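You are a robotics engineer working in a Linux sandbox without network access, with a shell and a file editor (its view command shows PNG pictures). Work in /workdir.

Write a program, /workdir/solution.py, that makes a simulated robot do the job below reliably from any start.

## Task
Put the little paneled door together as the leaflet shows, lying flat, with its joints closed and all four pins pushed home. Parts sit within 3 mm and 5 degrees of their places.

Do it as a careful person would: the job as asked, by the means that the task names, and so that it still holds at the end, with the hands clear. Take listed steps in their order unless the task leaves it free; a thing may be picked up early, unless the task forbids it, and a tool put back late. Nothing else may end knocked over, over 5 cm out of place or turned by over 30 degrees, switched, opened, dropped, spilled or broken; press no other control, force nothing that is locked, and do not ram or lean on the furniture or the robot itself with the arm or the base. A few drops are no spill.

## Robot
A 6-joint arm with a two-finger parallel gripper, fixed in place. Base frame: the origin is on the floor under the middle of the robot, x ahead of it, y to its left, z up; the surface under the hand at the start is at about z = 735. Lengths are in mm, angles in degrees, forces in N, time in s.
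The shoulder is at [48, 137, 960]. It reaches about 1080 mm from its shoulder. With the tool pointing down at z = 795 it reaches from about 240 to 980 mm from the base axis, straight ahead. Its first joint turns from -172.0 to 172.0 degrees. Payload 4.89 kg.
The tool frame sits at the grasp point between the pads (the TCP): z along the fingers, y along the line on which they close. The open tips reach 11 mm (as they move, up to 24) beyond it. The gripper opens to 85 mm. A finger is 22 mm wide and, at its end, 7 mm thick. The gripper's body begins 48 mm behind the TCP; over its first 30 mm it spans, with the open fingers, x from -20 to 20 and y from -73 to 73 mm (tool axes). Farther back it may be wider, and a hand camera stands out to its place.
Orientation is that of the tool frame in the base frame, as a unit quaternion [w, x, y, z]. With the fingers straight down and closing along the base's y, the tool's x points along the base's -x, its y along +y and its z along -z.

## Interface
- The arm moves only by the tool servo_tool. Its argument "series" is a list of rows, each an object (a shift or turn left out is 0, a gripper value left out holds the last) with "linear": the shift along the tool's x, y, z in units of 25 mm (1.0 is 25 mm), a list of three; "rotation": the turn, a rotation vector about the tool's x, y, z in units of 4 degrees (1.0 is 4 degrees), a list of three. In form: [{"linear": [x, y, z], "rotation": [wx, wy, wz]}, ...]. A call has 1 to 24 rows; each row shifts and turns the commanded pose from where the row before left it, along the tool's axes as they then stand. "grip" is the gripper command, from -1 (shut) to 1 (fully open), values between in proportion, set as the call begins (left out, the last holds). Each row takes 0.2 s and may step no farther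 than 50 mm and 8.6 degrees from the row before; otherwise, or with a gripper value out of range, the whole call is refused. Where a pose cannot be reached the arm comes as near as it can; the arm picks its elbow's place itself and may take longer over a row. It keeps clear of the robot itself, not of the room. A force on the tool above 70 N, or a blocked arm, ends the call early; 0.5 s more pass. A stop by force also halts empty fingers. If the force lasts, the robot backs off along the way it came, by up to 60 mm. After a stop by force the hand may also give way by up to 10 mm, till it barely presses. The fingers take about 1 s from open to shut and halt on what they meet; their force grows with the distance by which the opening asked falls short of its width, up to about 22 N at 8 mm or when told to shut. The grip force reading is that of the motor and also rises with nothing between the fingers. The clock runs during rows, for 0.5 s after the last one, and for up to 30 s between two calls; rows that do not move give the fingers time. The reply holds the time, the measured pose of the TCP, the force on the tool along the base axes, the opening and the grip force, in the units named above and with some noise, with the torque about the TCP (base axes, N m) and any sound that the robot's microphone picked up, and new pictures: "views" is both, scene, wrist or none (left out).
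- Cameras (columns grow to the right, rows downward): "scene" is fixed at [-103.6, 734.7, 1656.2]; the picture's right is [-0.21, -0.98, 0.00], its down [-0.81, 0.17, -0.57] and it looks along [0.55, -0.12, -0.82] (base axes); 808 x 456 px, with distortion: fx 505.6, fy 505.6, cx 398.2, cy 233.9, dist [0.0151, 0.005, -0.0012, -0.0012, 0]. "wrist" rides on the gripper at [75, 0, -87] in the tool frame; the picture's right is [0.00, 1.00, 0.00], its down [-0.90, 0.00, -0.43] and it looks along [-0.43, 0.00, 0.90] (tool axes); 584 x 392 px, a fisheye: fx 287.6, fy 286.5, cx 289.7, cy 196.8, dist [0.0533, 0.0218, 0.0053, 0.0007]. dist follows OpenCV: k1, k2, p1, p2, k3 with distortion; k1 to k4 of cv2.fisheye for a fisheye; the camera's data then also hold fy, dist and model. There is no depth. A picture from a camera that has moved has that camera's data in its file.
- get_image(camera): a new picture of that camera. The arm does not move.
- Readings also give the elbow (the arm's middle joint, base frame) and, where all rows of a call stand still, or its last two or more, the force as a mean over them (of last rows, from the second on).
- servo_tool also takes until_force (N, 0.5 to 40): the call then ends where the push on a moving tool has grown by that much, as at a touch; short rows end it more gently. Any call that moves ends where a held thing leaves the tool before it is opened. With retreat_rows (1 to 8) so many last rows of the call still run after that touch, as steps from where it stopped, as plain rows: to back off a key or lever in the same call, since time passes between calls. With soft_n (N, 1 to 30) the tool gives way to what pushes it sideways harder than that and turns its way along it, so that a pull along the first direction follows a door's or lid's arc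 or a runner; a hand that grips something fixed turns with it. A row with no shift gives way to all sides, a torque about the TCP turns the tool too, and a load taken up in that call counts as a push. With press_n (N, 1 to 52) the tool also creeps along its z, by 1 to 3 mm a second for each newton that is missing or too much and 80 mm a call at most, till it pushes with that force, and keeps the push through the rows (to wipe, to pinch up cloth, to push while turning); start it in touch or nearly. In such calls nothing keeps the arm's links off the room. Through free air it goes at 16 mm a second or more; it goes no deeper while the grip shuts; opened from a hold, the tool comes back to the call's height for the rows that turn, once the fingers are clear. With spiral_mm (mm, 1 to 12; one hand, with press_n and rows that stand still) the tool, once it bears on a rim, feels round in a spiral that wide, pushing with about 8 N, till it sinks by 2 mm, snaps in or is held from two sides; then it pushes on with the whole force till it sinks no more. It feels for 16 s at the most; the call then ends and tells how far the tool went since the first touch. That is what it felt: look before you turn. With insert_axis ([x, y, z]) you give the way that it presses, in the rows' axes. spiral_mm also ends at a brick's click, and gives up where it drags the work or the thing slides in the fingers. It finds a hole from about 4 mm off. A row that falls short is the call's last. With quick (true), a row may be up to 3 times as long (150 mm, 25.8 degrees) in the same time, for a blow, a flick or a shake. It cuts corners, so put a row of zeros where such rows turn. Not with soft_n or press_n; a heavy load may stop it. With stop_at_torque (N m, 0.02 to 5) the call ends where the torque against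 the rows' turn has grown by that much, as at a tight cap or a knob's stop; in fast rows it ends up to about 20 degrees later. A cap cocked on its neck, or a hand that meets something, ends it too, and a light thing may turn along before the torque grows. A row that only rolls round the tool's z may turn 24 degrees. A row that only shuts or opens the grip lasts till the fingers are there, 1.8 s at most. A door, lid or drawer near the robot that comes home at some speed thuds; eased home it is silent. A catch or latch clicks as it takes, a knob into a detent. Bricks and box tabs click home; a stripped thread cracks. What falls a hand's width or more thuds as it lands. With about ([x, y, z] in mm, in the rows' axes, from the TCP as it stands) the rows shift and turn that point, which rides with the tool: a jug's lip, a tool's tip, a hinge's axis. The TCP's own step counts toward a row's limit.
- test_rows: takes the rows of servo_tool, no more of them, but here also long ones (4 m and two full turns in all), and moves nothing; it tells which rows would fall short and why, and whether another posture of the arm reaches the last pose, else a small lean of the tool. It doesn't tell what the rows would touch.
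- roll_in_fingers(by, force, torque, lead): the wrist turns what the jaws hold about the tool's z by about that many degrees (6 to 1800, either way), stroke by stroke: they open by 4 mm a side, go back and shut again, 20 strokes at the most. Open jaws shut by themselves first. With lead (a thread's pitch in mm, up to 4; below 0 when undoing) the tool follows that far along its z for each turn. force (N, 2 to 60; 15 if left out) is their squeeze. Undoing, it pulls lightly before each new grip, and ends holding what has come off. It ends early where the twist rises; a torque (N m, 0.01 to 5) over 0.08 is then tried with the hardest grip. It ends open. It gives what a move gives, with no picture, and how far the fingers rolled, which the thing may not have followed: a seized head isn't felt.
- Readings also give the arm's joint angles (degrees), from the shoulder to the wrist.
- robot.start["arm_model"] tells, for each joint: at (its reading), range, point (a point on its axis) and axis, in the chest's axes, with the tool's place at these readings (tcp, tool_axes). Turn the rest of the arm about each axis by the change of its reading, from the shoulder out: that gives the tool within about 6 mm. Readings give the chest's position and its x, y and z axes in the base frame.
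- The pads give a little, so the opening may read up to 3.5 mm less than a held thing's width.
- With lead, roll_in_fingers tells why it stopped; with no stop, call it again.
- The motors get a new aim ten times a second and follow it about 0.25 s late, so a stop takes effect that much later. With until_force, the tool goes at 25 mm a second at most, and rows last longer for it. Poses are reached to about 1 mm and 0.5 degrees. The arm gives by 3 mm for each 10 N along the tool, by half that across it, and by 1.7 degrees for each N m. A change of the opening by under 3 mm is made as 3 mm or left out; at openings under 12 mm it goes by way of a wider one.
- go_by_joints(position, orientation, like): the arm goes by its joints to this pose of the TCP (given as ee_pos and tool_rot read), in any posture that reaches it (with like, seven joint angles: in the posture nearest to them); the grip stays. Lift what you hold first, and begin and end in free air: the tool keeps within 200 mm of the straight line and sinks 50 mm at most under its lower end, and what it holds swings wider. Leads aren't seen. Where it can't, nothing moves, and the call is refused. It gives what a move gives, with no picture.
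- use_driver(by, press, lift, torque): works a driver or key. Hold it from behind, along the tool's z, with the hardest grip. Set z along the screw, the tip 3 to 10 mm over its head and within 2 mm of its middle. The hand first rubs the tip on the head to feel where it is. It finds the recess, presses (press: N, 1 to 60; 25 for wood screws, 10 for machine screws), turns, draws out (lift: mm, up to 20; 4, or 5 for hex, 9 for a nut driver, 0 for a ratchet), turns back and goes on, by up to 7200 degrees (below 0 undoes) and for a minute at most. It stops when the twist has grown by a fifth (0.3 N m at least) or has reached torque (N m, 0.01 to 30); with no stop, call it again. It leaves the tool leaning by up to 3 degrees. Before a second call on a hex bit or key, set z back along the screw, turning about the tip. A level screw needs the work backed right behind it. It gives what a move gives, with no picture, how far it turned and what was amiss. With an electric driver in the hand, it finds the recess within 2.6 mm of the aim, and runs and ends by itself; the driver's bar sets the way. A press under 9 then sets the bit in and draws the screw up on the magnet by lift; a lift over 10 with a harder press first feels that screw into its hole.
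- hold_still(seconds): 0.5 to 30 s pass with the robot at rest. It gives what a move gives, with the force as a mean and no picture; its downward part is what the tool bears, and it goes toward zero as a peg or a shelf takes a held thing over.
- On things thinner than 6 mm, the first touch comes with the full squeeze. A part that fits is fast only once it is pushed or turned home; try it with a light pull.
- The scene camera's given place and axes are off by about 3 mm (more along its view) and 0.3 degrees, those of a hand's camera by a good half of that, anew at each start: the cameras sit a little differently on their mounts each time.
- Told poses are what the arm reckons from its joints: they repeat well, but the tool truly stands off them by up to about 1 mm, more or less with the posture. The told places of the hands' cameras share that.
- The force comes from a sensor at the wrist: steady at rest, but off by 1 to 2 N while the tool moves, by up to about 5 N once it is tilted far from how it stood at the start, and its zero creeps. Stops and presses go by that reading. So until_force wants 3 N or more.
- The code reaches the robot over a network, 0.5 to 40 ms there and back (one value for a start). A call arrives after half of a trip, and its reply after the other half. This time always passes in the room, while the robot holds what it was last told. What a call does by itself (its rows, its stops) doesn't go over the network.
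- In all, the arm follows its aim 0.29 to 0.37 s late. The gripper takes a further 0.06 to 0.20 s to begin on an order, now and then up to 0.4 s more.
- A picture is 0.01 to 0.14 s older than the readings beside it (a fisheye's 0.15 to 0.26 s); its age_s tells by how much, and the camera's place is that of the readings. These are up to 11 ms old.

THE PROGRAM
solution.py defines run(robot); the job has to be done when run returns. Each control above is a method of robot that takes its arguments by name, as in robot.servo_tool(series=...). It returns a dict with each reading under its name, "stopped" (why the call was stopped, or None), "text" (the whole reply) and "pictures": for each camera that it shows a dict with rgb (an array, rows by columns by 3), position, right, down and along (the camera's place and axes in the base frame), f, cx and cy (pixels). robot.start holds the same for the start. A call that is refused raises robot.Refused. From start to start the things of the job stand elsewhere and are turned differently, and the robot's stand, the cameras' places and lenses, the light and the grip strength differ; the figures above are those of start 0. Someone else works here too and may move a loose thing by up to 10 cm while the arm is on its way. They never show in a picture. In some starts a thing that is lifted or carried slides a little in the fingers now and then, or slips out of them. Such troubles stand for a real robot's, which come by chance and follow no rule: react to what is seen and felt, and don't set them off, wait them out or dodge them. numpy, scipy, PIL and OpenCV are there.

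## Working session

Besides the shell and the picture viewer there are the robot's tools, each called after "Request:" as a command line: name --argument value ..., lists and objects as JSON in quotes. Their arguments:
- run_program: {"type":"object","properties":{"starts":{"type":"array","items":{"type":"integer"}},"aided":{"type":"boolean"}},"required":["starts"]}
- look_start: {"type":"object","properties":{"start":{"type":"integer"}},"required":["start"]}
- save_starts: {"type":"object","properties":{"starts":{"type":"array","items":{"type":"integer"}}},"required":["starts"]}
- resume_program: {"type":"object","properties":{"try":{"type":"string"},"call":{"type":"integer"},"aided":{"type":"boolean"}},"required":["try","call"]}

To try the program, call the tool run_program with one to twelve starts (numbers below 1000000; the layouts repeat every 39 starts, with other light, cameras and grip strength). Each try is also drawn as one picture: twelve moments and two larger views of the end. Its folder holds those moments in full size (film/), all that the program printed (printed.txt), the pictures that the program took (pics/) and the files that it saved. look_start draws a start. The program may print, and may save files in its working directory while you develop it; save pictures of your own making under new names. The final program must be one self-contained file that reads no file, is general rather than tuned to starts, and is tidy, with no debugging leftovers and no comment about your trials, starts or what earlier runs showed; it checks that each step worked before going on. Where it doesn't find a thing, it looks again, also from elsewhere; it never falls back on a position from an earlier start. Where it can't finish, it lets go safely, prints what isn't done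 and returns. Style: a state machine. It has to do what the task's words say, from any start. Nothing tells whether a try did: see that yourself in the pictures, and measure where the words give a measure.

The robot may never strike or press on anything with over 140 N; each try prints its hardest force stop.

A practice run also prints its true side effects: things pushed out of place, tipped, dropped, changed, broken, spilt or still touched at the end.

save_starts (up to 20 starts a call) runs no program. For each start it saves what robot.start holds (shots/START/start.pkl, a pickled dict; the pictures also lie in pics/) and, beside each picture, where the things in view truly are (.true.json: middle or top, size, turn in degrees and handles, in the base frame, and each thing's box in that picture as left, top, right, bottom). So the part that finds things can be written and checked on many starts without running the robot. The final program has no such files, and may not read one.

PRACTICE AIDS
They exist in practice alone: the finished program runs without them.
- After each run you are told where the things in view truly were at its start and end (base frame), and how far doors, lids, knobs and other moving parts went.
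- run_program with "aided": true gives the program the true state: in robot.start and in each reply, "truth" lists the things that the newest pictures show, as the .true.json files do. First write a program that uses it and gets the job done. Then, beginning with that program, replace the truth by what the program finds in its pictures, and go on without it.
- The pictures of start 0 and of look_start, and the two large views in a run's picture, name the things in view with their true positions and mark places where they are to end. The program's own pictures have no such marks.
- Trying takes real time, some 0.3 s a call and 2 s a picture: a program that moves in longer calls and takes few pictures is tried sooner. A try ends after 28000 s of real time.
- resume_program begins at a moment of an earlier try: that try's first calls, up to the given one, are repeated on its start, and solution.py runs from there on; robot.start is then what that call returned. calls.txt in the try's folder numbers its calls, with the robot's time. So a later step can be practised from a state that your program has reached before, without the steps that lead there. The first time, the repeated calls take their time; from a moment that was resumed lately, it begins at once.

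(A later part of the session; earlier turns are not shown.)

```bash
cd /workdir && cat src/60_planner.py
```

```text
# ----------------------------------------------------------------------------------------------
# Planning
# ----------------------------------------------------------------------------------------------

CARRY_HEIGHT = 56.0
HOVER = 90.0
LEANS = (0, 8, -8, 16, -16, 24, -24, 32, -32)
WIDTHS = {END_RAIL: 40, MIDDLE_RAIL: 40, HINGE_STILE: 40, PANEL: 60, KNOB_STILE: 22, HOLDER: 76, PIN: 14}


@functools.lru_cache(maxsize=None)
def hand_spheres(opening, width):
    """Centres and radii of spheres that cover the hand, and the room that it closes through."""
    half, tip = opening / 2, tip_reach(opening)
    finger = np.vstack([lattice(11, (width / 2, half + 7.5), (tip - 38, tip), 5.6),
                        lattice(8, (half + 12.5, half + 12.5), (tip - 42, tip - 3), 5.6)])
    finger = np.vstack([np.c_[finger, np.zeros(len(finger))], [0, half + 15, tip - 52, 15], [0, half + 8, -55, 22]])
    body = [[0, 0, z, 43] for z in (-95, -140, -190)] + [[78, 0, -93, 25], [-48, 0, -95, 30]]
    spheres = np.vstack([finger, finger * [1, -1, 1, 1], body])
    return spheres[:, :3], spheres[:, 3]


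def pinch(point, yaw, lean, width, floor):
    """The hand that has a point between its pads, with their lowest corner at the height floor."""
    sine, cosine, room = np.sin(np.radians(lean)), np.cos(np.radians(lean)), point[2] - floor
    from_side = min(11.0, 0.5 * room / (abs(sine) + 1e-9))
    from_tip = (room - from_side * abs(sine)) / cosine
    return Hand(point, yaw, lean).placing([np.sign(sine) * (11 - from_side), 0, tip_reach(width) - from_tip], point)


def setting(held, yaw, point, tilt=0.0):
    """The hand that sets a thing, held at that pose in the tool's frame, on a point: upright unless tilted."""
    x, _, z = held.axes[:, 2]
    return Hand(point, yaw, wrap(np.degrees(np.arctan2(-x, -z)) + tilt)).placing(held.p, point)


def fingertip_height(hand, opening):
    return hand([[x, 0, tip_reach(opening)] for x in (-11, 11)])[:, 2].min()


class Target:
    """A pose to put a thing at; for a pin, socket is the hole that is there."""

    def __init__(self, pose, cost=0.0, socket=None):
        self.pose, self.cost, self.socket = pose, cost, socket

    @classmethod
    def hole(cls, owner, index):
        return cls(Pose(owner.mouth(index) - PIN_SHANK * UP, owner.pose.axes), socket=(owner, index))


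class Grasp:
    """A way to take a thing.

    held is the thing's pose in the tool's frame, release the hand that puts it down at the
    target, and blockers are the things that must be moved first.  In a rough grasp the thing
    may turn as the fingers close.
    """

    def __init__(self, thing, hand, width, spare, cost, rough=False):
        self.thing, self.hand, self.width, self.rough = thing, hand, width, rough
        self.opening, self.cost = min(width + spare, FULL_OPENING), cost + (20 - spare) / 2
        self.stance, self.held = thing.stance, hand.inverse() * thing.pose
        self.release = self.target = None
        self.blockers = []

    def releases(self, target):
        """The hands that bring the thing to a target; they let a pin go early if the fingers are in the way."""
        pose = target.pose
        if self.thing.kind is not PIN:
            return [setting(self.held, self.hand.turn + pose.yaw - self.stance.yaw, pose.p)]
        if self.rough:
            return [self.hand.carried(self.stance, flat(*pose([0, 0, PIN_HEAD]), pose.yaw))] * bool(pose.tilt > 15)
        surface = pose.p[2] + PIN_SHANK if target.socket else BENCH_HEIGHT
        ways = [(0, -pose.tilt), (180, pose.tilt)] if pose.tilt > 15 else [(turn, 0) for turn in range(0, 360, 30)]
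        hands = [setting(self.held, pose.yaw + turn, pose.p, tilt) for turn, tilt in ways]
        early = [max(0.0, surface + 1.5 - fingertip_height(hand, self.width)) for hand in hands]
        return [hand.shifted(by * UP) for hand, by in zip(hands, early) if by < PIN_SHANK - 8 and abs(hand.lean) < 66]


class Planner:
    """Chooses grasps, places and routes that the arm reaches without touching anything."""

    def __init__(self, bench, kinematics):
        self.bench, self.kinematics = bench, kinematics

    def gaps(self, hands, opening, width=None, ignoring=(), load=None):
        """The least gap of the hands, and of the points of a load, to each thing near them.

        The key None stands for the bench and for other people's things.
        """
        centres, radii = hand_spheres(round(opening), round(opening if width is None else width))
        if load is not None:
            centres, radii = np.vstack([centres, load]), np.r_[radii, np.zeros(len(load))]
        points = np.vstack([np.vstack([hand(centres), self.kinematics.wrist_points(hand)]) for hand in hands])
        radii = np.tile(np.r_[radii, 58, 58, 58], len(hands))
        lows = points[:, 2] - radii
        gaps = {None: min(lows[radii > 0].min() - BENCH_HEIGHT - 8, self.bench.clutter_gap(points, radii))}
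        for thing in self.bench.obstacles(*ignoring):
            near = (lows < thing.bulk[:, 2].max() + 25) & (norm(points - thing.middle) - radii < norm(thing.kind.size) + 25)
            if near.any():
                gaps[thing] = (thing.distance(points[near]) - radii[near]).min() - self.margin(thing)
        return gaps

    @staticmethod
    def margin(thing):
        return {PIN: 3.0, LEAFLET: 8.0}.get(thing.kind, 1.0)

    def works_at(self, hand):
        """Whether the arm reaches a hand, and the ways to it from above."""
        return all(map(self.kinematics.reaches, (hand, hand.backed(HOVER), hand.shifted(CARRY_HEIGHT * UP))))

    def strain(self, hand):
        stretch, roll = self.kinematics.solve(hand)
        return 0.2 * abs(hand.lean) + 0.02 * abs(roll) + 100 * max(0.0, stretch - 0.96)

    def judge(self, hand, opening, width, ignoring):
        """The cost of working at a hand, and what is in the way there."""
        approach = [hand.backed(back) for back in (0, 14, 35, HOVER)] + [hand.shifted(CARRY_HEIGHT * UP)]
        gaps = self.gaps(approach, opening, width, ignoring)
        cost = self.strain(hand) + sum(np.clip(7 - gap, 0, 7) ** 2 / 6 for gap in gaps.values())
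        return cost, [thing for thing, gap in gaps.items() if gap < 0]

    @staticmethod
    def holds(thing):
        """The ways to hold a thing, wherever it is."""
        kind, pose, width, stance = thing.kind, thing.pose, WIDTHS[thing.kind], thing.stance
        if kind is PIN and pose.tilt > 15:
            floors = {max(BENCH_HEIGHT + 2, round(thing.middle[2] - sink)) for sink in (8, 4.5)}
            ways = [(pose([0, 0, PIN_HEAD + 1]), turn, lean, floor, floor - min(floors))
                    for turn in ((0, 180) if thing.freedom is LEANING else range(0, 360, 30))
                    for lean in range(-64, 65, 8) for floor in floors]
        elif kind is PIN:
            ways = [(thing.middle, turn, lean, pose.p[2] + PIN_SHANK + 1.8 - sink * abs(lean), 0.5 * sink * abs(lean))
                    for turn in range(0, 360, 15) for lean in LEANS for sink in {0, 0.2 * (abs(lean) > 10)}]
        elif kind is KNOB_STILE:
            knob, slant = pose([0, 0, 36]), stance.local(stance.p + pose.axes[:, 2])
            ways = [(knob, turn, lean, knob[2] - 10 + 10 * norm(slant[:2]), 60 * abs(slant @ about_z(turn)[:, 1]))
                    for turn in range(0, 360, 15) for lean in LEANS]
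        else:
            ways = [(pose([x, 0, THICKNESS / 2]), turn, lean, pose([x, 0, 3])[2], 0.25 * abs(x))
                    for x in (0, 10, -10, 20, -20, 30, -30) for turn in (0, 180) for lean in LEANS]
        return [Grasp(thing, pinch(point, stance.yaw + turn, lean, width, floor), width, spare, cost)
                for point, turn, lean, floor, cost in ways for spare in (20, 10)]

    def rough_holds(self, pin):
        """Ways to take a fallen pin that cannot be taken squarely: from beside the door, or from far off."""
        grasps, ways = [], [(aside, 0) for aside in (0, 4, -4, 7.5, -7.5)] + [(0, lean) for lean in (16, 32, -32)]
        for turn, (aside, lean) in itertools.product(range(0, 360, 15), ways):
            frame = flat(*pin.middle, self.bench.home.yaw + turn) * flat(aside, 0)
            x, y, _ = frame.local(pin.bulk).T
            low, high = y[abs(x) < 13].min(), y[abs(x) < 13].max()
            hand = pinch(frame([0, (low + high) / 2, 0]), frame.yaw, lean, high - low, max(BENCH_HEIGHT + 2, frame.p[2] - 5))
            grasps.append(Grasp(pin, hand, high - low, 8, 130 + abs(aside), rough=True))
        return grasps

    def grasps(self, thing, fixed=()):
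        """The grasps within reach that only loose parts may be in the way of, best first."""
        movable = set(self.bench.loose()) - set(fixed)
        grasps = []
        for grasp in self.holds(thing) + (self.rough_holds(thing) if thing.freedom is LEANING else []):
            if self.works_at(grasp.hand):
                cost, grasp.blockers = self.judge(grasp.hand, grasp.opening, grasp.width, [thing])
                grasp.cost += cost + 60 * len(grasp.blockers)
                if movable.issuperset(grasp.blockers):
                    grasps.append(grasp)
        return sorted(grasps, key=lambda grasp: grasp.cost)

    def transfer(self, thing, targets, fixed=()):
        """The best grasp that also puts the thing at one of the targets, or None."""
        best, least = None, np.inf
        for grasp in self.grasps(thing, fixed) if targets else ():
            if grasp.cost + min(target.cost for target in targets) >= least:
                break
            cost = self.aim(grasp, targets, fixed, least - grasp.cost)
            if cost is not None:
                best, least = grasp, grasp.cost + cost
        return best

    def aim(self, grasp, targets, fixed, limit=np.inf):
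        """Gives a grasp its best target and release; returns their cost, or None if none is under the limit."""
        movable, best = set(self.bench.loose()) - set(fixed), None
        options = [(target.cost + self.strain(release), release, target) for target in targets
                   for release in grasp.releases(target) if self.kinematics.reaches(release)]
        for least, release, target in sorted(options, key=lambda option: option[0])[:12]:
            if least < limit and self.works_at(release):
                cost, in_way = self.judge(release, grasp.opening, grasp.width, [grasp.thing] + grasp.blockers)
                cost += target.cost + 60 * len(in_way)
                if movable.issuperset(in_way) and cost < limit:
                    best, limit = (release, target, grasp.blockers + in_way), cost
        if best is None:
            return None
        grasp.release, grasp.target, grasp.blockers = best
        return limit

    def free_room(self, things, slots=()):
        """A chart of how far each spot is from the things, the slots' lanes and the mat's edge."""
        bench, chart = self.bench, self.bench.chart
        free = np.ones(chart.points.shape[:2], np.uint8)
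        outlines = [thing.pose(solid.points) for thing in things for solid in thing.kind.solids]
        for outline in outlines + [bench.home(slot.lane.points) for slot in slots]:
            cv2.fillConvexPoly(free, cv2.convexHull(np.rint(chart.cells(outline)).astype(np.int32)), 0)
        return np.minimum(chart.distances(free), bench.room)

    def spots(self, thing, footprint, yaws, near):
        """Level targets on free mat for that footprint, if possible within near of the robot's base."""
        chart, room = self.bench.chart, self.free_room(self.bench.obstacles(thing), SLOTS)
        spots = chart.points[room > thing.kind.size[1] + 6][::23]
        spots = spots[chart.frame.local(spots)[:, 1] < 0]
        way = 0.01 * norm(spots - thing.pose.p) + 0.5 * np.clip(norm(spots[:, :2] - self.kinematics.base[:2]) - near, 0, None)
        targets = []
        for yaw in yaws:
            gap = View.read(room, chart.cells(spots[:, None] + footprint @ about_z(yaw).T)).min(1, initial=40.0)
            cost = np.clip(30 - gap, 0, None) ** 2 / 15 + way
            targets += [Target(flat(*spots[i], yaw), cost[i]) for i in np.argsort(cost)[:12:4] if gap[i] > 6]
        return targets

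    def parking(self, thing):
        """Targets out of the way: for a pin the holder's holes, or else free mat.

        An end rail is laid across the arm, so that the wrist can take it from either end.
        """
        bench = self.bench
        if thing.kind is PIN:
            holes = [Target.hole(holder, index) for holder in bench.all(HOLDER) for index in range(len(HOLDER.holes))]
            return [hole for hole in holes if not bench.pin_in(hole.socket)] + [
                Target(spot.pose, spot.cost + 25) for spot in self.spots(thing, ring(0, 0, 0, 20), [0], 760)]
        length, width, _ = thing.kind.size
        footprint = np.vstack([face(length, width, 0), face(10, width + 16 * (thing.kind is not KNOB_STILE), 0)])
        yaws = [yaw for yaw in bench.home.yaw + np.arange(0, 360, 15) if thing.kind is not END_RAIL
                or abs(wrap(yaw - self.kinematics.bearing(bench.home.p), 180)) > 40]
        return self.spots(thing, footprint, yaws, 840)

    def layings(self, pin):
        """Targets at which a fallen pin lies so that it can be stood up from there."""
        targets, parking = [], self.parking(pin)
        footprint = np.vstack([ring(20, 0, 0, 24), face((20, 60), 15, 0)])
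        spots = self.spots(pin, footprint, self.kinematics.bearing(pin.pose.p) + np.arange(120, 241, 20), 800)
        for spot in sorted(spots, key=lambda spot: spot.cost):
            pose = spot.pose * Pose([0, 0, 3], rotation([0, 80, 0]))
            grasp = len(targets) < 5 and self.transfer(Thing(PIN, pose, LEANING), parking, self.bench.things)
            if grasp:
                targets.append(Target(pose, spot.cost + grasp.cost))
        return targets

    def shove(self, thing, way, distance, opening, ignoring=()):
        """The hand whose fingertips just touch a flat part in order to push it, and what is in the way."""
        tips = hand_spheres(round(opening), round(opening))
        tips = tips[0][tips[1] == 0]
        best = (np.inf, None, [])
        for turn, lean in itertools.product((0, 180), LEANS):
            hand = pinch(thing.middle, heading(way) + turn, lean, opening, BENCH_HEIGHT + 3)
            backs = np.arange(thing.kind.size[0] + 40, 0, -0.25)
            touching = thing.distance(hand(tips)[None, hand(tips)[:, 2] < BENCH_HEIGHT + 45] - backs[:, None, None] * way)
            hand = hand.shifted(-backs[np.argmax(touching.min(1) < 0)] * way)
            stops = [hand.shifted(along * way) for along in np.linspace(-8, distance, 4)]
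            if all(map(self.works_at, stops)):
                costs, in_way = zip(*(self.judge(stop, opening, opening, [thing, *ignoring]) for stop in stops))
                in_way = list(dict.fromkeys(sum(in_way, [])))
                if set(self.bench.loose()).issuperset(in_way):
                    best = min(best, (max(costs) + 60 * len(in_way), hand, in_way), key=lambda option: option[0])
        return best[1:]

    def pressing(self, point):
        """The hand whose shut fingertips just touch a point from above."""
        hands = [Hand(point, self.bench.home.yaw + turn, lean).placing([10 * np.sign(lean), 0, tip_reach(0)], point)
                 for turn in range(0, 360, 30) for lean in LEANS]
        judged = [(self.judge(hand.shifted(6 * UP), 0, 0, []), hand) for hand in hands if self.works_at(hand)]
        free = [(cost, hand) for (cost, in_way), hand in judged if not in_way]
        if not free:
            raise Setback("a pin cannot be reached")
        return min(free, key=lambda option: option[0])[1]

    def route(self, start, goal, grasp=None):
        """Waypoints from one raised hand to another that keep clear of the leaflet, with a grasp's load or none."""
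        frame, height = self.bench.chart.frame, max(start.p[2], goal.p[2])
        hand = (grasp.width, None, [grasp.thing], grasp.held(grasp.thing.kind.bulk)) if grasp else (FULL_OPENING,)

        def drawn_in(stop, sideways):
            x, y, _ = frame.local(stop.p)
            p = frame([np.clip(x, -sideways, sideways), min(y, -150), 0])
            return Hand([p[0], p[1], height], stop.turn, stop.lean)

        def gap(stops):
            stops = [start] + [self.kinematics.unwound(stop) for stop in stops]
            hands = [between for a, b in zip(stops, stops[1:]) for between in line(a, b, 25)]
            if not all(map(self.kinematics.reaches, hands[:-1])):
                return -np.inf
            return min(self.gaps(hands, *hand).values())

        routes = self.detours(start, self.kinematics.unwound(goal), grasp) if grasp else []
        routes += [[goal], [start.at_height(height), goal.at_height(height), goal],
                   [drawn_in(start, 400), goal], [drawn_in(goal, 400), goal],
                   [drawn_in(start, 400), drawn_in(goal, 400), goal],
                   [drawn_in(start, 400), drawn_in(start, 0), drawn_in(goal, 0), drawn_in(goal, 400), goal]]
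        enough = min(6.0, *self.gaps([start, goal], *hand).values()) - 0.5
        return next((stops for stops in routes if gap(stops) >= enough), None) or max(routes, key=gap)

    def detours(self, start, goal, grasp, count=1500):
        """The routes by two stops that keep a load the most over free mat, and above all off standing pins."""
        kind, chart, others = grasp.thing.kind, self.bench.chart, self.bench.obstacles(grasp.thing)
        pins = [thing for thing in others if thing.freedom is STANDING and kind is not PIN]
        carried = start * grasp.held
        footprint = (ring(*carried.p, 18, 8) if kind is PIN else carried(face(*kind.size[:2], 0, 20))) - start.p
        ends = np.array([[*hand.p[:2], hand.turn, hand.lean] for hand in (start, goal)])
        random = np.random.default_rng(0)
        shares = np.sort(random.uniform(-0.4, 1.4, (count, 2, 2)).clip(0, 1), 1).repeat(2, 2)
        stops = np.tile(ends[[0, 0, 0, 1]], (count, 1, 1))
        stops[:, 1:3] += shares * (ends[1] - ends[0])
        stops[:, 1:3, :2] += random.normal(0, 1, (count, 2, 2)) * random.uniform(0, 130, (count, 1, 1))
        legs = np.diff(stops, axis=1)
        passed = stops[:, :3, None] + np.linspace(0.05, 0.95, 10)[:, None] * legs[:, :, None]
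        spots = ((passed[..., 0] + 1j * passed[..., 1])[..., None]
                 + np.exp(1j * np.radians(passed[..., 2:3] - start.turn)) * (footprint[:, 0] + 1j * footprint[:, 1]))
        cells = chart.cells(np.stack([spots.real, spots.imag, 0 * spots.real], -1))
        free, from_pins = (View.read(self.free_room(things), cells) for things in (others, pins))
        risk = 0.08 + ramp(free.min(-1), 14, 2) + 2 * (free < 2).mean(-1) + 3 * ramp(from_pins.min(-1), 20, 8)
        cost = (np.maximum(norm(legs[..., :2]) / 25, norm(legs[..., 2:]) / 7) * risk.mean(-1)).sum(1)
        height = max(start.p[2], goal.p[2])
        return [[Hand([x, y, height], turn, lean) for x, y, turn, lean in stops[i, 1:3]] + [goal]
                for i in np.argsort(cost)[:12]]

    def vantage(self, point, merit):
        """The hand for a close picture of a point whose camera has the greatest merit(eye)."""
        hands = [Hand(point, yaw, lean).backed(distance) for yaw in range(0, 360, 20)
                 for lean in (-20, 0, 20, 35) for distance in (125, 170, 240)]
        hands = [hand for hand in hands if self.kinematics.reaches(hand)]
        hands.sort(key=lambda hand: 0.01 * self.strain(hand) - merit(hand(CAMERA_PLACE) - point))
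        things = [thing for thing in self.bench.obstacles() if thing.distance(point) > 8]
        for hand in hands:
            if (min(self.gaps([hand], FULL_OPENING).values()) > 12
                    and all(thing.entry(hand(CAMERA_PLACE), point[None])[0] > 1 for thing in things)):
                return hand
        raise NoVantage("there is no place to look from")
```

```bash
cd /workdir && cat src/70_hands.py
```

```text
# ----------------------------------------------------------------------------------------------
# Handling
# ----------------------------------------------------------------------------------------------

TOUCH, SLIDE_FORCE, PLUG_FORCE = 5.0, 11.0, 12.0


def between_pads(held):
    """The pose of a pin in the tool's frame once the pads have brought it into the plane between them."""
    head, axis = held([0, 0, PIN_HEAD]) * [1, 0, 1], unit(held.axes[:, 2] * [1, 0, 1])
    return Pose(head - PIN_HEAD * axis, np.stack([np.cross([0, 1, 0], axis), [0, 1, 0], axis], 1))


class Worker:
    """Looks at, carries and pushes things, and checks each of these as it goes."""

    def __init__(self, robot):
        self.arm, self.bench = Arm(robot), Bench()
        self.planner = Planner(self.bench, self.arm.kinematics)
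        self.grasp = None

    def go(self, *goals, **options):
        if not self.arm.move(*goals, **options):
            raise Setback(f"a move was stopped: {self.arm.reply['stopped']}")

    def travel(self, goal):
        """Goes over the things to a raised hand, with a load or else with open fingers."""
        if self.grasp:
            self.go(*self.planner.route(self.arm.aim, goal, self.grasp), pace=25)
            self.check_hold()
        else:
            self.go(*self.planner.route(self.arm.aim, goal), opening=FULL_OPENING)

    def view(self):
        picture = self.arm.picture()
        return View(picture, self.arm.pose, self.arm.opening, self.bench.mount)

    def look(self, hand, *wanted):
        """Brings what is known up to date from a picture there; the wanted things must show in it."""
        self.travel(hand)
        if self.arm.opening < FULL_OPENING - 3:
            self.arm.grip(FULL_OPENING)
        view = self.view()
        gone = self.bench.update([view])
        gone += [thing for thing in wanted if not credible(thing.likeness, thing) and thing not in gone]
        if gone:
            self.bench.forget(*gone)
            raise Setback(f"the {gone[0].kind.name} is not where it was")
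        return view

    def look_at(self, thing, hand=None):
        """Looks at a thing from that hand, or from another if there is none that looks down on it."""
        if hand is None or unit(hand(CAMERA_PLACE) - thing.middle)[2] < 0.65:
            hand = self.planner.vantage(thing.middle, lambda eye: unit(eye)[2] - norm(eye) / 150)
        self.look(hand, thing)

    def check_hold(self):
        if not self.arm.holds(self.grasp.width):
            raise Setback(f"the {self.grasp.thing.kind.name} is not in the fingers")

    def approach(self, hand, opening):
        """Comes down from hovering along the fingers, feeling for the last of the way."""
        if norm(self.arm.aim.p - hand.backed(HOVER).p) > 12 or abs(wrap(self.arm.aim.turn - hand.turn)) > 8:
            self.travel(hand.backed(HOVER))
        self.go(hand.backed(45), opening=opening)
        self.go(hand, guard=TOUCH + 2, pace=12)

    def withdraw(self):
        self.go(self.arm.aim.backed(HOVER))

    def take(self, grasp):
        """Looks at a thing once more and closes the fingers on it; False if the plan no longer holds."""
        thing = grasp.thing
        self.look_at(thing, grasp.hand.backed(HOVER))
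        hand = grasp.hand.carried(grasp.stance, thing.stance)
        if (abs(wrap(hand.turn - grasp.hand.turn)) > 25 or not self.planner.works_at(hand)
                or self.planner.judge(hand, grasp.opening, grasp.width, [thing])[1]):
            return False
        self.approach(hand, grasp.opening)
        self.arm.grip(0)
        grasp.hand, grasp.stance, grasp.held = hand, thing.stance, hand.inverse() * thing.pose
        if grasp.rough:
            grasp.width = max(self.arm.opening, 7.5)
        elif thing.kind is PIN:
            grasp.held = between_pads(grasp.held)
        self.grasp, thing.slot, thing.socket = grasp, None, None
        self.check_hold()
        return True

    def lift(self):
        self.go(self.arm.aim.shifted(CARRY_HEIGHT * UP), pace=15)
        self.check_hold()

    def let_go(self):
        """Opens the fingers and draws them back; the thing is taken to stay as it was held."""
        grasp, self.grasp = self.grasp, None
        thing, pose = grasp.thing, self.arm.pose * grasp.held
        if thing.kind is PIN and pose.tilt > 15:
            thing.pose, thing.freedom = Pose([*pose.p[:2], grasp.target.pose.p[2]], pose.axes), LEANING
        else:
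            thing.pose = flat(*pose.p[:2], BENCH_HEIGHT, pose.yaw)
            thing.freedom = STANDING if thing.kind is PIN else LEVEL
        self.arm.grip(grasp.opening)
        self.withdraw()

    def set_down(self, hand):
        """Lowers the load until the bench bears it."""
        self.travel(hand.shifted(CARRY_HEIGHT * UP))
        self.arm.move(hand.shifted(-2 * UP), guard=TOUCH, pace=8)
        self.check_hold()
        if self.arm.pose.p[2] - hand.p[2] > (25 if self.grasp.thing.freedom is PERCHED else 12):
            raise Setback(f"something is under the {self.grasp.thing.kind.name}")

    def carry(self, grasp):
        """Moves a thing to the grasp's target on the bench."""
        if self.take(grasp):
            self.lift()
            self.set_down(grasp.release)
            self.let_go()
            self.look_at(grasp.thing, self.arm.aim)

    def slide(self, grasp, slot):
        """Slides a part that lies before its slot into it, in the fingers."""
        part, bench = grasp.thing, self.bench
        if not self.take(grasp):
            return
        frame = bench.frame_of(slot)
        across, along = frame.axes[:, 0], frame.axes[:, 1]
        goal = grasp.hand.carried(part.pose, slot.nearest(frame, part, slot.push_length))
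        beyond = 0.0 if slot.push_length else bench.overtravel()
        for aside in (0.0, 1.4, -1.4, 2.8, -2.8):
            short = (goal.p - self.arm.pose.p) @ along + 4 * (aside != 0)
            self.arm.move(goal.shifted(aside * across - short * along), guard=SLIDE_FORCE, pace=4)
            self.arm.move(goal.shifted(aside * across + beyond * along), guard=SLIDE_FORCE, pace=6)
            self.check_hold()
            jammed = (goal.p - self.arm.pose.p) @ along > 9
            if not jammed:
                break
        self.let_go()
        self.look_at(part, self.arm.aim)
        if jammed:
            raise Setback(f"the {part.kind.name} does not slide in")

    def push(self, thing, hand, way, distance, opening):
        """Pushes a flat part with the fingertips, from the hand that just touches it."""
        start = hand.shifted(-8 * way)
        self.approach(start, opening)
        self.arm.move(hand.shifted(distance * way), guard=SLIDE_FORCE, pace=6)
        thing.pose = Pose(thing.pose.p + way * max(0.0, (self.arm.pose.p - hand.p) @ way), thing.pose.axes)
        self.go(self.arm.aim.shifted(-5 * way))
        self.withdraw()
        self.look_at(thing)

    def plug(self, grasp):
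        """Puts a pin into the hole at the grasp's target, feeling for it along the line of sight."""
        if not self.take(grasp):
            return
        pin, (owner, index), yaw = grasp.thing, grasp.target.socket, grasp.release.turn
        self.lift()
        self.travel(setting(grasp.held, yaw, owner.mouth(index) + 36 * UP))
        sight = self.measure_pin(owner)
        for attempt, aside in enumerate((0.0, 0.0, 1.6, -1.6, 3.2, -3.2, 4.8, -4.8)):
            mouth = owner.mouth(index) + aside * about_z(yaw)[:, 0]
            above = setting(grasp.held, yaw, mouth + 8 * UP)
            if attempt:
                self.go(self.arm.aim.at_height(above.p[2]))
            self.arm.settle(above)
            room = min(PIN_SHANK + 9.5, fingertip_height(above, grasp.width) - mouth[2])
            self.arm.move(self.arm.aim.shifted(-room * UP), guard=PLUG_FORCE, pace=4)
            self.check_hold()
            depth = mouth[2] - self.arm.pose(grasp.held.p)[2]
            if depth > 6:
                break
            if attempt == 0:
                steep = abs((self.arm.pose.axes @ sight)[2])
                grasp.held.p -= sight * depth * steep / (steep ** 2 + 0.1)
        else:
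            raise Setback("the pin does not go into its hole")
        self.let_go()
        self.bench.seat(pin, (owner, index))
        self.look_at(pin, self.arm.aim)

    def measure_pin(self, owner):
        """Sees in one picture where the held pin's tip and its hole are.

        Gives the line of sight to the tip, in the tool's frame.
        """
        grasp, view = self.grasp, self.view()
        pin, held = grasp.thing, grasp.held
        pin.pose, pin.freedom = self.arm.pose * held, PINCHED
        refine(pin, [view], self.bench.besides(pin), (10, 8, 6, 4, 3, 3), 2.5)
        seen = self.arm.pose.inverse() * pin.pose
        grasp.held = seen if (held.inverse() * seen).tilt > 7 else Pose(seen.p, held.axes)
        if not self.bench.follow(owner, [view]):
            raise Setback(f"the {owner.kind.name} is not where it was")
        return unit(seen.p - self.arm.pose.local(view.frame.p))

    def press(self, pin):
        """Pushes a pin down with the shut fingertips, and feels whether it is home."""
        owner, index = pin.socket
        top = owner.mouth(index) + (PIN_LENGTH - PIN_SHANK) * UP
        hand = self.planner.pressing(top)
        self.travel(hand.backed(HOVER))
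        self.arm.grip(0)
        self.go(hand.shifted(22 * UP))
        for force in (12.0, 25.0, 40.0):
            self.arm.move(hand.shifted(-0.3 * force * UP - 3 * UP), guard=force, pace=4)
            proud = self.arm.pose.p[2] - hand.p[2]
            self.go(self.arm.aim.shifted((8 + 0.3 * force) * UP))
            if proud < 2.0:
                break
        self.go(hand.shifted(22 * UP), hand.backed(HOVER))
        if proud < -3.5:
            self.bench.forget(pin)
            raise Setback("a pin is not in its hole")
        pin.pose.p[2] = top[2] - PIN_LENGTH + proud * (proud > 3.5)
        pin.slot = pin.socket if proud < 3.5 else None

    def put_back(self):
        """Puts a lifted part back where it lay flat, and anything else on free mat."""
        grasp, hand = self.grasp, self.grasp.hand
        if grasp.thing.freedom is not LEVEL:
            grasp.blockers = []
            if self.planner.aim(grasp, [spot for spot in self.planner.parking(grasp.thing) if not spot.socket], self.bench.things):
                hand = grasp.release
        self.go(self.arm.aim.at_height(max(self.arm.aim.p[2], grasp.hand.p[2] + CARRY_HEIGHT)))
        self.set_down(hand)

    def come_clear(self):
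        """After a setback: puts down what is still held, lets go, and raises the hand."""
        grasp = self.grasp
        if grasp:
            if self.arm.holds(grasp.width) and self.arm.pose.p[2] > grasp.hand.p[2] + 3:
                    self.put_back()
            self.grasp = None
            self.bench.forget(grasp.thing)
            self.arm.grip(grasp.opening)
        low = BENCH_HEIGHT + 110 - self.arm.aim.p[2]
        if low > 0:
            self.arm.move(self.arm.aim.backed(low / np.cos(np.radians(min(abs(self.arm.aim.lean), 45)))))
```

```bash
cd /workdir && cat src/80_job.py; cat devtail.py; cat replay.py; cat a6.py; cat tr.sh
```

```text
# ----------------------------------------------------------------------------------------------
# The job
# ----------------------------------------------------------------------------------------------

# The camera's x, y and z over the door's home, and the hand's turn and lean.
SURVEY = [(0, -170, 380, 0, -15), (-240, -150, 300, 25, -10), (-200, -120, 280, -80, -20), (0, -60, 210, 0, -10),
          (0, -260, 250, 0, -10), (200, -120, 280, 80, -20), (240, -150, 300, -25, -10)]
WIDER_SURVEY = [(-330, -260, 240, 40, 0), (-330, -60, 260, 0, 25), (-60, -110, 330, 70, 10), (-90, -30, 300, -90, -10),
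                (90, -30, 300, 90, -10), (310, 0, 280, 0, 10), (300, -270, 240, -40, 0)]


class State(enum.Enum):
    LOCATE = "finding the work place"
    SURVEY = "finding the parts"
    RECOVER = "taking a fallen part off the others"
    HINGE_STILE = "laying the hinge stile against the batten"
    RAILS = "fitting the three rails"
    HINGE_PINS = "pinning the hinge side"
    PANELS = "sliding in the two panels"
    KNOB_STILE = "fitting the knob stile"
    KNOB_PINS = "pinning the knob side"
    INSPECT = "checking the door"
    DONE = "done"


class Job:
    """The state machine.  Each handler does one action, or finds its step done, and names the next state."""

    MAX_SETBACKS, MAX_ACTIONS = 20, 400

    def __init__(self, robot):
        self.robot = robot
        self.worker = Worker(robot)
        self.arm, self.bench, self.planner = self.worker.arm, self.worker.bench, self.worker.planner
        self.inspected = False
        self.handlers = {
            State.LOCATE: self.locate,
            State.SURVEY: self.survey,
            State.RECOVER: self.recover,
            State.HINGE_STILE: lambda: self.fit_parts([HINGE_SLOT], State.RAILS),
            State.RAILS: lambda: self.fit_parts(RAIL_SLOTS, State.HINGE_PINS),
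            State.HINGE_PINS: lambda: self.fit_pins(HINGE_STILE, State.PANELS),
            State.PANELS: lambda: self.fit_parts(PANEL_SLOTS, State.KNOB_STILE),
            State.KNOB_STILE: lambda: self.fit_parts([KNOB_SLOT], State.KNOB_PINS),
            State.KNOB_PINS: lambda: self.fit_pins(KNOB_STILE, State.INSPECT),
            State.INSPECT: self.inspect,
        }

    def run(self):
        state, setbacks = State.LOCATE, 0
        for _ in range(self.MAX_ACTIONS):
            try:
                state = self.handlers[state]()
            except Exception as trouble:  # whatever went wrong, the hand must come clear
                print(f"While {state.value}: {trouble}.")
                self.worker.come_clear()
                self.inspected, setbacks = False, setbacks + 1
                if setbacks == self.MAX_SETBACKS:
                    break
                state = State.SURVEY if self.bench.home else State.LOCATE
            if state is State.DONE:
                print("The door is put together.")
                return
        print("Not done:", ", ".join(self.undone()))

    def undone(self):
        parts = [slot.kind.name for slot in [HINGE_SLOT] + SLOTS if not self.bench.part_in(slot)]
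        return parts + ["pin"] * (STOCK[PIN] - sum(pin.slot is not None for pin in self.bench.all(PIN)))

    def camera_at(self, frame, x, y, z, turn, lean):
        """The hand that has its camera there, or as near to there as the arm reaches."""
        place, base = frame([x, y, z]), self.arm.kinematics.base
        outward = unit((place - base) * [1, 1, 0])
        hands = [Hand(place, frame.yaw + 90 + turn + twist, lean).placing(CAMERA_PLACE, place + shift * outward)
                 for twist in (0, 30, -30) for shift in sorted(range(-300, 301, 10), key=abs)]
        return next((hand for hand in hands if self.arm.kinematics.reaches(hand) and (
            self.bench.leaflet is None or min(self.planner.gaps([hand], FULL_OPENING).values()) > 10)), None)

    def locate(self):
        """Finds the job's green mat with the scene camera, and the batten on it from high above."""
        bench, base = self.bench, self.arm.kinematics.base
        scene = View(self.robot.get_image(camera="scene")["pictures"]["scene"])
        room = Chart(flat(0, 0, BENCH_HEIGHT), (-1200, 1400), (-1300, 1300), 10.0)
        green = cv2.GaussianBlur(room.layers([scene], ["mat"], 0.0)["mat"], (0, 0), 15)
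        middle = room.points[green > 0.6 * green.max()].mean(0)
        frame = flat(*middle, self.arm.kinematics.bearing(middle) - 90)
        bench.chart, views = Chart(frame, (-450, 450), (-400, 400), 2.0), []
        for x, y in ((0, -40), (-140, 20), (140, 20), (0, -200), (0, 140)):
            hand = self.camera_at(frame, x, y, 410, 0, -15)
            if hand:
                self.worker.go(hand, opening=FULL_OPENING)
                views.append(self.worker.view())
                bench.search(views, LIKELY, [HINGE_STILE, BATTEN])
            if bench.all(BATTEN):
                bench.adopt(base)
                bench.leaflet = Thing(LEAFLET, bench.home * flat(0, 60))
                return State.SURVEY
        raise Setback("the batten is not to be seen")

    def survey(self):
        """Finds every part, from further places if need be, and settles what is in doubt."""
        bench, views = self.bench, []
        for places, least in ((SURVEY, LIKELY), (WIDER_SURVEY, UNLIKELY)):
            for hand in filter(None, (self.camera_at(bench.home, *place) for place in places)):
                self.worker.travel(hand)
                views.append(self.worker.view())
            if bench.mount is None:
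                self.measure_camera(views)
            bench.update(views)
            bench.forget(*bench.doubtful())
            bench.search(views, PLAIN)
            for kind in STOCK:
                self.find(kind, views, least)
            bench.map_room(views)
            if bench.perched():
                return State.RECOVER
            if not bench.missing() and not bench.doubtful():
                break
        if set(bench.missing()) - {PIN}:
            raise Setback(f"the {bench.missing()[0].name} is not to be seen")
        for rail in bench.all(END_RAIL):
            self.examine_groove(rail)
        return State.HINGE_STILE

    def measure_camera(self, views):
        """Measures how the camera sits on the hand from the flat parts, which all the pictures share."""
        bench = self.bench
        bench.search(views, LIKELY)
        bench.mount = calibrate(bench.things, views)
        bench.adopt(self.arm.kinematics.base)
        bench.find_leaflet(views)
        bench.things = bench.all(BATTEN)
        self.arm.centre_on_pads(np.clip(np.median([pad_offset(view) for view in views]), -1.5, 1.5))

    def find(self, kind, views, least):
        """Follows up the guesses at missing things of a kind; all but a plainly upright pin get a close look."""
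        bench = self.bench
        for score, thing in bench.guesses(kind, views, least) if kind in bench.missing() else ():
            plain = score > PLAIN and thing.pose.tilt < 15 and thing.freedom in (STANDING, SOCKETED)
            if bench.has_room_for(thing):
                with contextlib.suppress(NoVantage):
                    score, thing = (score, thing) if plain else self.examine(thing)
                    if credible(score, thing):
                        bench.admit(score, thing)

    def examine(self, thing):
        """Fits a thing anew in close pictures from three sides; gives its likeness and the thing."""
        middle, views, eyes = thing.middle, [], []
        for _ in range(3):
            hand = self.planner.vantage(middle, lambda eye: min([1.0] + [norm(unit(eye) - other) for other in eyes])
                                        - norm(eye) / 400)
            self.worker.travel(hand)
            views.append(self.worker.view())
            eyes.append(unit(hand(CAMERA_PLACE) - middle))
        return self.bench.fit_pin(middle, views) if thing.kind is PIN else self.bench.fit_part(thing.kind, thing.pose, views)

    def recover(self):
        """Lays a part that has come to rest on other things on free mat."""
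        if not self.bench.perched():
            return State.SURVEY
        part = max(self.bench.perched(), key=lambda thing: thing.middle[2])
        self.park(part, [thing for thing in self.bench.besides(part) if thing.distance(part.bulk).min() < 4])
        return State.RECOVER

    def examine_groove(self, rail):
        """Looks at an end rail from the side until it is clear which side has the groove."""
        for side in (1, -1, 1):
            if rail.groove_evidence > 0.9 or rail.slot:
                return
            outward = side * rail.pose.axes[:, 1]
            self.worker.look(self.planner.vantage(rail.middle + 21 * outward,
                                                  lambda eye: 200 * (eye @ outward) / (eye @ eye)), rail)

    def fit_parts(self, slots, following):
        """Takes the flat parts of one of the leaflet's steps one action further."""
        bench = self.bench
        choices = [(slot, part, bench.in_lane(slot, part), slot.lined_up(bench.frame_of(slot), part))
                   for slot in slots if not bench.part_in(slot) for part in bench.all(slot.kind) if part.slot is None]
        choices = [choice for choice in choices if choice[3] or not bench.joined(choice[1])]
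        if not choices:
            return following
        slot, part, in_way, lined_up = min(choices, key=lambda choice: (
            not choice[3], len(choice[2]), norm(bench.home.local(choice[1].pose.p) - choice[0].pose.p)))
        if in_way:
            self.park(in_way[0])
        elif lined_up:
            self.advance(part, slot)
        else:
            self.bring(part, [Target(pose) for pose in slot.poses(bench.frame_of(slot), slot.run_up)])
        return State.HINGE_STILE

    def advance(self, part, slot):
        """Moves a part that lies before its slot further in: in the fingers where they have room."""
        frame, grasp = self.bench.frame_of(slot), None
        if slot.error(frame, part)[1] > slot.push_length + 6:
            grasp = self.planner.transfer(part, [Target(slot.nearest(frame, part, slot.push_length))])
        if grasp is None:
            self.push_home(part, slot)
        elif grasp.blockers:
            self.park(grasp.blockers[0], (part,))
        else:
            self.worker.slide(grasp, slot)

    def push_home(self, part, slot):
        """Pushes a part the rest of the way into its slot with the fingertips."""
        bench, frame = self.bench, self.bench.frame_of(slot)
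        short, way = slot.error(frame, part)[1], frame.axes[:, 1]
        opening = min(FULL_OPENING, 2 * slot.half_width - 40)
        hand, in_way = self.planner.shove(part, way, short, opening)
        if not hand:
            raise Setback(f"the {part.kind.name} cannot be reached to push it in")
        if in_way:
            return self.park(in_way[0], (part,))
        self.worker.push(part, hand, way, short + (0.3 if part.kind is PANEL else bench.overtravel()), opening)
        frame = bench.frame_of(slot)
        if slot.error(frame, part)[1] > short - 1 and part.slot is None:
            if not slot.seats(frame, part, slack=1.5):
                raise Setback(f"the {part.kind.name} does not go further in")
            part.slot = slot

    def fit_pins(self, kind, following):
        """Takes the pins of one stile one action further."""
        bench = self.bench
        for index, rail_slot in enumerate(PINNED_SLOTS):
            hole = Target.hole(bench.one(kind), index)
            pin = bench.pin_in(hole.socket)
            if pin is None and not bench.loose_pins():
                raise Setback("a pin is not to be seen")
            if pin is None:
                self.bring(min(bench.loose_pins(), key=lambda pin: norm(pin.pose.p - hole.pose.p)), [hole])
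                return State.HINGE_STILE
            if pin.slot is None:
                self.worker.press(pin)
                if pin.slot is None:
                    joint = KNOB_SLOT if kind is KNOB_STILE else rail_slot
                    self.push_home(bench.part_in(joint), joint)
                    raise Setback("a pin does not go home")
                return State.HINGE_STILE
        return following

    def bring(self, thing, targets, fixed=(), parking=False):
        """Moves a thing to one of the targets, or does the first thing that this calls for."""
        grasp = self.planner.transfer(thing, targets, fixed)
        if grasp is None and thing.kind is not PIN and not self.planner.grasps(thing, fixed):
            self.rake(thing, fixed)
        elif grasp is None and not parking:
            self.park(thing, fixed)
        elif grasp is None:
            raise Setback(f"there is no way to move the {thing.kind.name}")
        elif grasp.blockers:
            self.park(grasp.blockers[0], (thing, *fixed))
        elif grasp.target.socket:
            self.worker.plug(grasp)
        else:
            self.worker.carry(grasp)

    def park(self, thing, fixed=()):
        """Gets a thing out of the way; a pin that cannot be stood up from where it is gets a better place to lie."""
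        targets = self.planner.parking(thing)
        if thing.kind is PIN and not self.planner.transfer(thing, targets, fixed):
            targets = self.planner.layings(thing)
        self.bring(thing, targets, fixed, parking=True)

    def rake(self, thing, fixed):
        """Draws a flat part that lies beyond the reach of a grasp nearer with the fingertips."""
        inward = unit((self.arm.kinematics.base - thing.pose.p) * [1, 1, 0])
        ways = [sign * thing.pose.axes[:, axis] for axis in (0, 1) for sign in (1, -1)]
        for way, distance in itertools.product(sorted(ways, key=lambda way: -way @ inward)[:2], (70, 45, 20)):
            swept = np.vstack([thing.bulk + along * way for along in np.linspace(8, distance + 8, 8)])
            in_way = [other for other in self.bench.obstacles(thing) if other.distance(swept).min() < 2]
            hand, beside = self.planner.shove(thing, way, distance, 36)
            in_way += beside
            if hand and set(self.bench.loose()).difference(fixed).issuperset(in_way):
                return self.park(in_way[0], (thing, *fixed)) if in_way else self.worker.push(thing, hand, way, distance, 36)
        raise Setback(f"the {thing.kind.name} is out of reach")

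    def inspect(self):
        """Looks the finished door over from above, which also leaves the hand clear of it."""
        if self.inspected:
            return State.DONE
        for place in ((0, -90, 250, 0, -10), (0, -200, 300, 0, -10)):
            self.worker.look(self.camera_at(self.bench.home, *place))
        self.inspected = True
        return State.HINGE_STILE


def run(robot):
    Job(robot).run()


# ---- DEV ONLY ----
import pickle as _pickle, time as _time, traceback as _tb
_NAMES={'hinge stile':(HINGE_STILE,0),'knob stile':(KNOB_STILE,0),'drilled end rail':(END_RAIL,-90),'double-grooved rail':(MIDDLE_RAIL,-90),'raised panel':(PANEL,-90),'walnut pin':(PIN,0),'pin holder':(HOLDER,0)}
class _Rec:
    def __init__(s,robot):
        s.r=robot;s.start=robot.start;s.Refused=robot.Refused;s.n=0;s.truth=[];s.t=0;s.snapfile='snaps.pkl'
        s.f=open('replies.pkl','wb');_pickle.dump(s.strip(robot.start),s.f)
    @staticmethod
    def strip(rep):
        rep=dict(rep);rep['pictures']={k:{a:b for a,b in v.items() if a!='rgb'} for k,v in (rep.get('pictures') or {}).items()};return rep
    def __getattr__(s,name):
        def call(**kw):
            s.n+=1;rep=getattr(s.r,name)(**kw);_pickle.dump((name,kw,s.strip(rep)),s.f);s.f.flush()
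            if rep.get('pictures'): s.truth=rep.get('truth') or []
            s.t=rep.get('time_s',s.t);return rep
        return call
def _trace(J,R,out):
    B,W=J.bench,J.worker
    def log(*a): print(f'{R.n:3d} {R.t:4.0f}s',*a,file=out,flush=True)
    J.log=log
    def desc(t):
        if B.home is None: return t.kind.name
        p=B.home.local(t.pose.p);s=f'{t.kind.name}({p[0]:.1f},{p[1]:.1f}'+(f',z{p[2]:.1f},t{t.pose.tilt:.0f})' if t.kind is PIN else f',{wrap(t.pose.yaw-B.home.yaw):.1f}d'+(f',PERCHED z{p[2]:.0f} t{t.pose.tilt:.0f})' if t.freedom is PERCHED else ')'))
        s+=f' L{t.likeness:.2f}' if t.likeness is not None else ' L-'
        c=[(norm(np.array(x['centre'][:2])-t.pose.p[:2]),x) for x in R.truth if _NAMES.get(x['name'],(0,))[0] is t.kind and 'yaw' in x]
        if c and min(c,key=lambda q:q[0])[0]<120:
            x=min(c,key=lambda q:q[0])[1];e=(t.pose.p-np.array(x['centre']))@B.home.axes
            s+=f' err[{e[0]:.1f},{e[1]:.1f}'+(f',z{t.pose.p[2]-x["foot_top_z"][0]:.1f}]' if t.kind is PIN else f',{wrap(t.pose.yaw-x["yaw"]-_NAMES[x["name"]][1],t.kind.symmetry):.1f}d]')
        return s+(' SET' if t.slot else '')
    J.desc=desc
    def wrapf(o,name,pre=None,post=None):
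        f=getattr(o,name)
        def g(*a,**k):
            if pre: pre(*a,**k)
            r=f(*a,**k)
            if post: post(r,*a,**k)
            return r
        setattr(o,name,g)
    gd=lambda g:f'{desc(g.thing)} turn{wrap(g.hand.turn-B.home.yaw):.0f} lean{g.hand.lean} op{g.opening} cost{g.cost:.0f}'
    for n in ('carry','slide','plug'):
        wrapf(W,n,lambda g,*a,n=n:log(n.upper(),gd(g),'-> (%.0f,%.0f)'%tuple(B.home.local(g.target.pose.p)[:2])))
    wrapf(W,'push',lambda t,h,way,d,op:log('PUSH',desc(t),f'lean{h.lean} d{d:.1f} op{op}'))
    wrapf(W,'press',lambda p:log('PRESS',desc(p)))
    wrapf(J,'examine',lambda p:log('EXAMINE',desc(p)),lambda r,p:log(f'  examined {r[0]:.2f}',desc(r[1])))
    wrapf(W,'look',None,lambda r,h,*w:log('  look',*map(desc,w)))
    wrapf(B,'update',None,lambda r,*a:r and log('  GONE',*map(desc,r)))
    def loaded(r,owner):
        g=W.grasp;h0=W.h0;d=h0.inverse()*J.arm.pose.inverse()*g.thing.pose
        t=[x for x in R.truth if x['name']=='walnut pin' and norm(np.array(x['centre'])-g.thing.middle)<40]
        log(f'  load L1.0>1.0 step',np.round(d.p,1),np.round(rotation_vector(d.axes),1),'true',[(x['foot_top_z'][0]-round((J.arm.pose*h0).p[2]),x.get('tilt'),np.round((J.arm.pose*h0).local(x['centre'])[:2],1)) for x in t])
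    wrapf(W,'measure_pin',lambda o:setattr(W,'h0',W.grasp.held),loaded)
    def moved(r,*goals,**k):
        if k.get('guard') or not r:
            A=J.arm;log('    move',('ok' if r else 'STOP '+str(A.reply['stopped'])[:40]),'miss',np.round((A.pose.p-goals[-1].p)@(B.home.axes if B.home else np.eye(3)),1),'F',np.round(A.force@(B.home.axes if B.home else np.eye(3)),0),f'op{A.opening:.1f}')
    wrapf(J.arm,'move',None,moved)
    wrapf(J.arm,'grip',None,lambda r,o:o==0 and log(f'    grip {J.arm.opening:.1f} {J.arm.reply["gripper_force"]:.0f}N'))
    snaps=open(getattr(R,'snapfile','snaps.pkl'),'wb')
    def snap(r):
        if B.leaflet is None: return
        ts=B.things;sl=[HINGE_SLOT]+SLOTS
        _pickle.dump((R.n,B.mount,J.arm.pads.p[1],[(t.kind.name,t.pose.p,t.pose.axes,t.freedom,sl.index(t.slot) if t.slot in sl else bool(t.slot) and 99 or None,(ts.index(t.socket[0]),t.socket[1]) if t.socket and t.socket[0] in ts else None) for t in ts],
            (B.home.p,B.home.axes),(B.leaflet.pose.p,B.leaflet.pose.axes),W.grasp and W.grasp.thing in ts and (ts.index(W.grasp.thing),W.grasp.held.p,W.grasp.held.axes)),snaps);snaps.flush()
    wrapf(W,'view',None,snap)
    def surveyed(r):
        log('SURVEY mount',np.round(B.mount,2),'pads',np.round(J.arm.pads.p[1],2))
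        for t in B.things: log('     ',desc(t),f'g{t.groove_evidence:.1f}' if t.kind is END_RAIL else '')
    wrapf(J,'survey',None,surveyed);J.handlers[State.SURVEY]=J.survey
    wrapf(W,'come_clear',lambda *a:log('SETBACK',_tb.format_exc().strip().split('\n')[-1].replace('<run_path>.Setback: ',''),'@',[l.strip().split(' in ')[-1] for l in _tb.format_exc().split('\n') if 'File' in l and not l.endswith(' in g')][-4:]))
def run(robot):
    R=_Rec(robot);J=Job(R);J.MAX_SETBACKS=6;J.MAX_ACTIONS=400
    _trace(J,R,open('trace.txt','w'));t0=_time.process_time()
    J.run();J.log('END cpu %.0f'%(_time.process_time()-t0))
"""replay a recorded dev run offline: J=replay('012_start1',stop=call, own=False)"""
exec(open('/workdir/dev.py').read())
import io
exec(open('/workdir/devtail.py').read())
class End(BaseException): pass
def records(run):
    f=open(f'/workdir/runs/{run}/replies.pkl','rb');out=[]
    while True:
        try: out.append(pickle.load(f))
        except EOFError: return out
@functools.lru_cache(None)
def picfiles(run):
    rec=records(run);out={}
    for cam in ('wrist','scene'):
        ns=[n for n in range(1,len(rec)) if cam in rec[n][2]['pictures']]
        fs=sorted(glob.glob(f'/workdir/runs/{run}/pics/*_{cam}.png'),key=lambda f:int(f.split('/')[-1].split('_')[0]))[1:]
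        out.update({(n,cam):f for n,f in zip(ns,fs)})
    return out
def picture(run,n,rep,cam='wrist'):
    p=dict(rep['pictures'][cam]);p['rgb']=cv2.imread(picfiles(run)[n,cam])[...,::-1].copy();return p
class Fake:
    Refused=KeyError
    def __init__(s,run,stop):
        s.run=run;s.rec=records(run);s.start=s.rec[0];s.n=0;s.stop=stop;s.truth=[];s.t=0;s.snapfile=f'/workdir/runs/{run}/snaps.pkl' if stop>=10**9 else '/dev/null'
    def __getattr__(s,name):
        def call(**kw):
            if s.n+1>=len(s.rec) or s.n>=s.stop: raise End
            s.n+=1;nm,k,rep=s.rec[s.n]
            if nm!=name or k.get('views')!=kw.get('views'): print('DIVERGED at',s.n);raise End
            rep=dict(rep);rep['pictures']={c:picture(s.run,s.n,rep,c) for c in rep['pictures']}
            if rep['pictures']: s.truth=rep.get('truth') or []
            s.t=rep.get('time_s',0);return rep
        return call
def replay(run,stop=10**9,out=None):
    R=Fake(run,stop);J=Job(R);_trace(J,R,out or io.StringIO());J.views={}
    f=J.worker.view
    def view():
        V=f();V.rgb=J.arm.reply['pictures']['wrist']['rgb'];J.views[R.n]=V
        for k in sorted(J.views)[:-16]: del J.views[k]
        return V
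    J.worker.view=view
    try: J.run()
    except End: pass
    return J
def view_of(run,n,mount,rec=None,pad=0):
    rep=(rec or records(run))[n][2];w,x,y,z=rep['tool_rot']
    V=View(p:=picture(run,n,rep),Pose(rep['ee_pos'],Rotation.from_quat([x,y,z,w]).as_matrix())*Pose([0,pad,0]),rep['opening'],mount);V.rgb=p['rgb'];V.truth=rep.get('truth');return V

def snaps(run):
    f=open(f'/workdir/runs/{run}/snaps.pkl','rb');out={}
    while True:
        try: s=pickle.load(f);out[s[0]]=s
        except EOFError: return out
def restore(run,n,rec=None,sn=None):
    """bench as it was just before the picture of call n, and that view"""
    _,mount,pad,ts,home,leaf,held=(sn or snaps(run))[n];B=Bench();K={k.name:k for k in STOCK};sl=[HINGE_SLOT]+SLOTS
    fr={tuple(f):f for f in (LEVEL,STANDING,SOCKETED,UPRIGHT,LEANING,PERCHED)}
    B.things=[Thing(K[t[0]],Pose(t[1],t[2]),fr.get(tuple(t[3]),t[3])) for t in ts]
    for th,t in zip(B.things,ts):
        th.socket=t[5] and (B.things[t[5][0]],t[5][1]);th.slot=None if t[4] is None else th.socket if t[4]==99 else sl[t[4]]
    B.mount=mount;B.home=Pose(*home);B.leaflet=Thing(LEAFLET,Pose(*leaf));B.chart=Chart(B.home,(-450,450),(-390,230),2.0)
    V=view_of(run,n,mount,rec,pad);B.held=None
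    if held: B.held=B.things[held[0]];B.held.pose=V.tool*Pose(held[1],held[2])
    return B,V
def grid(ims,cols=2,sc=.8):
    ims=[cv2.resize(i,None,fx=sc,fy=sc,interpolation=cv2.INTER_AREA) for i in ims];ims+=[0*ims[0]]*(-len(ims)%cols)
    cv2.imwrite('/workdir/v/a.png',np.vstack([np.hstack(ims[i:i+cols]) for i in range(0,len(ims),cols)]))
exec(open('replay.py').read())
ims=[]
for a in sys.argv[1:]:
    run,n,k=a.split(':');n=int(n);k=globals()[k]
    B,V=restore(run,n)
    for t in B.all(k):
        o=B.besides(t);p=B.home.local(t.pose.p);print(n,p,likeness(t,[V],o),np.round(mark_scores(t,[V],o),2).tolist())
    if not B.held: B.update([V])
    ims.append(overlay(V,B.things))
grid(ims)
#!/bin/bash
# brief of a trace: actions, setbacks, odd loads
for r in "$@"; do echo "== $r"; python3 - $r <<'P'
import sys,re
out=[]
for l in open(f'/workdir/runs/{sys.argv[1]}/trace.txt'):
    n=l.split()[0];b=l[10:].strip()
    m=re.match(r'(CARRY|SLIDE|PUSH|PLUG|PRESS|EXAMINE) (\w{3})',b)
    if m:
        lean=re.search(r'lean(-?\d+)',b);out.append(m[1][:2].lower()+':'+m[2]+(f'/{lean[1]}' if lean and lean[1]!='0' else ''))
    elif b.startswith(('GONE','SETBACK','END','DROP','examined')): out.append(f'\n[{n} {b.replace("<run_path>.","").replace("a move was stopped: stopped in","").replace("; the commanded pose is now the measured one","")[:150]}]\n')
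    elif b.startswith('load'):
        v=[float(x) for x in re.findall(r'-?\d+\.\d*',b.split('true')[0])]
        if v[1]<.7 or max(map(abs,v[2:5]))>2.8 or max(map(abs,v[5:8]))>4: out.append(f'\n[{n} {b[:150]}]\n')
    elif b.startswith('move STOP'):
        v=[float(x) for x in re.findall(r'-?\d+\.\d*',b.split('miss')[1])]
        if max(map(abs,v[:3]))>7.5: out.append(f'[{n} stop {v[:3]}]')
print(' '.join(out).replace('\n \n','\n'))
P
done
```

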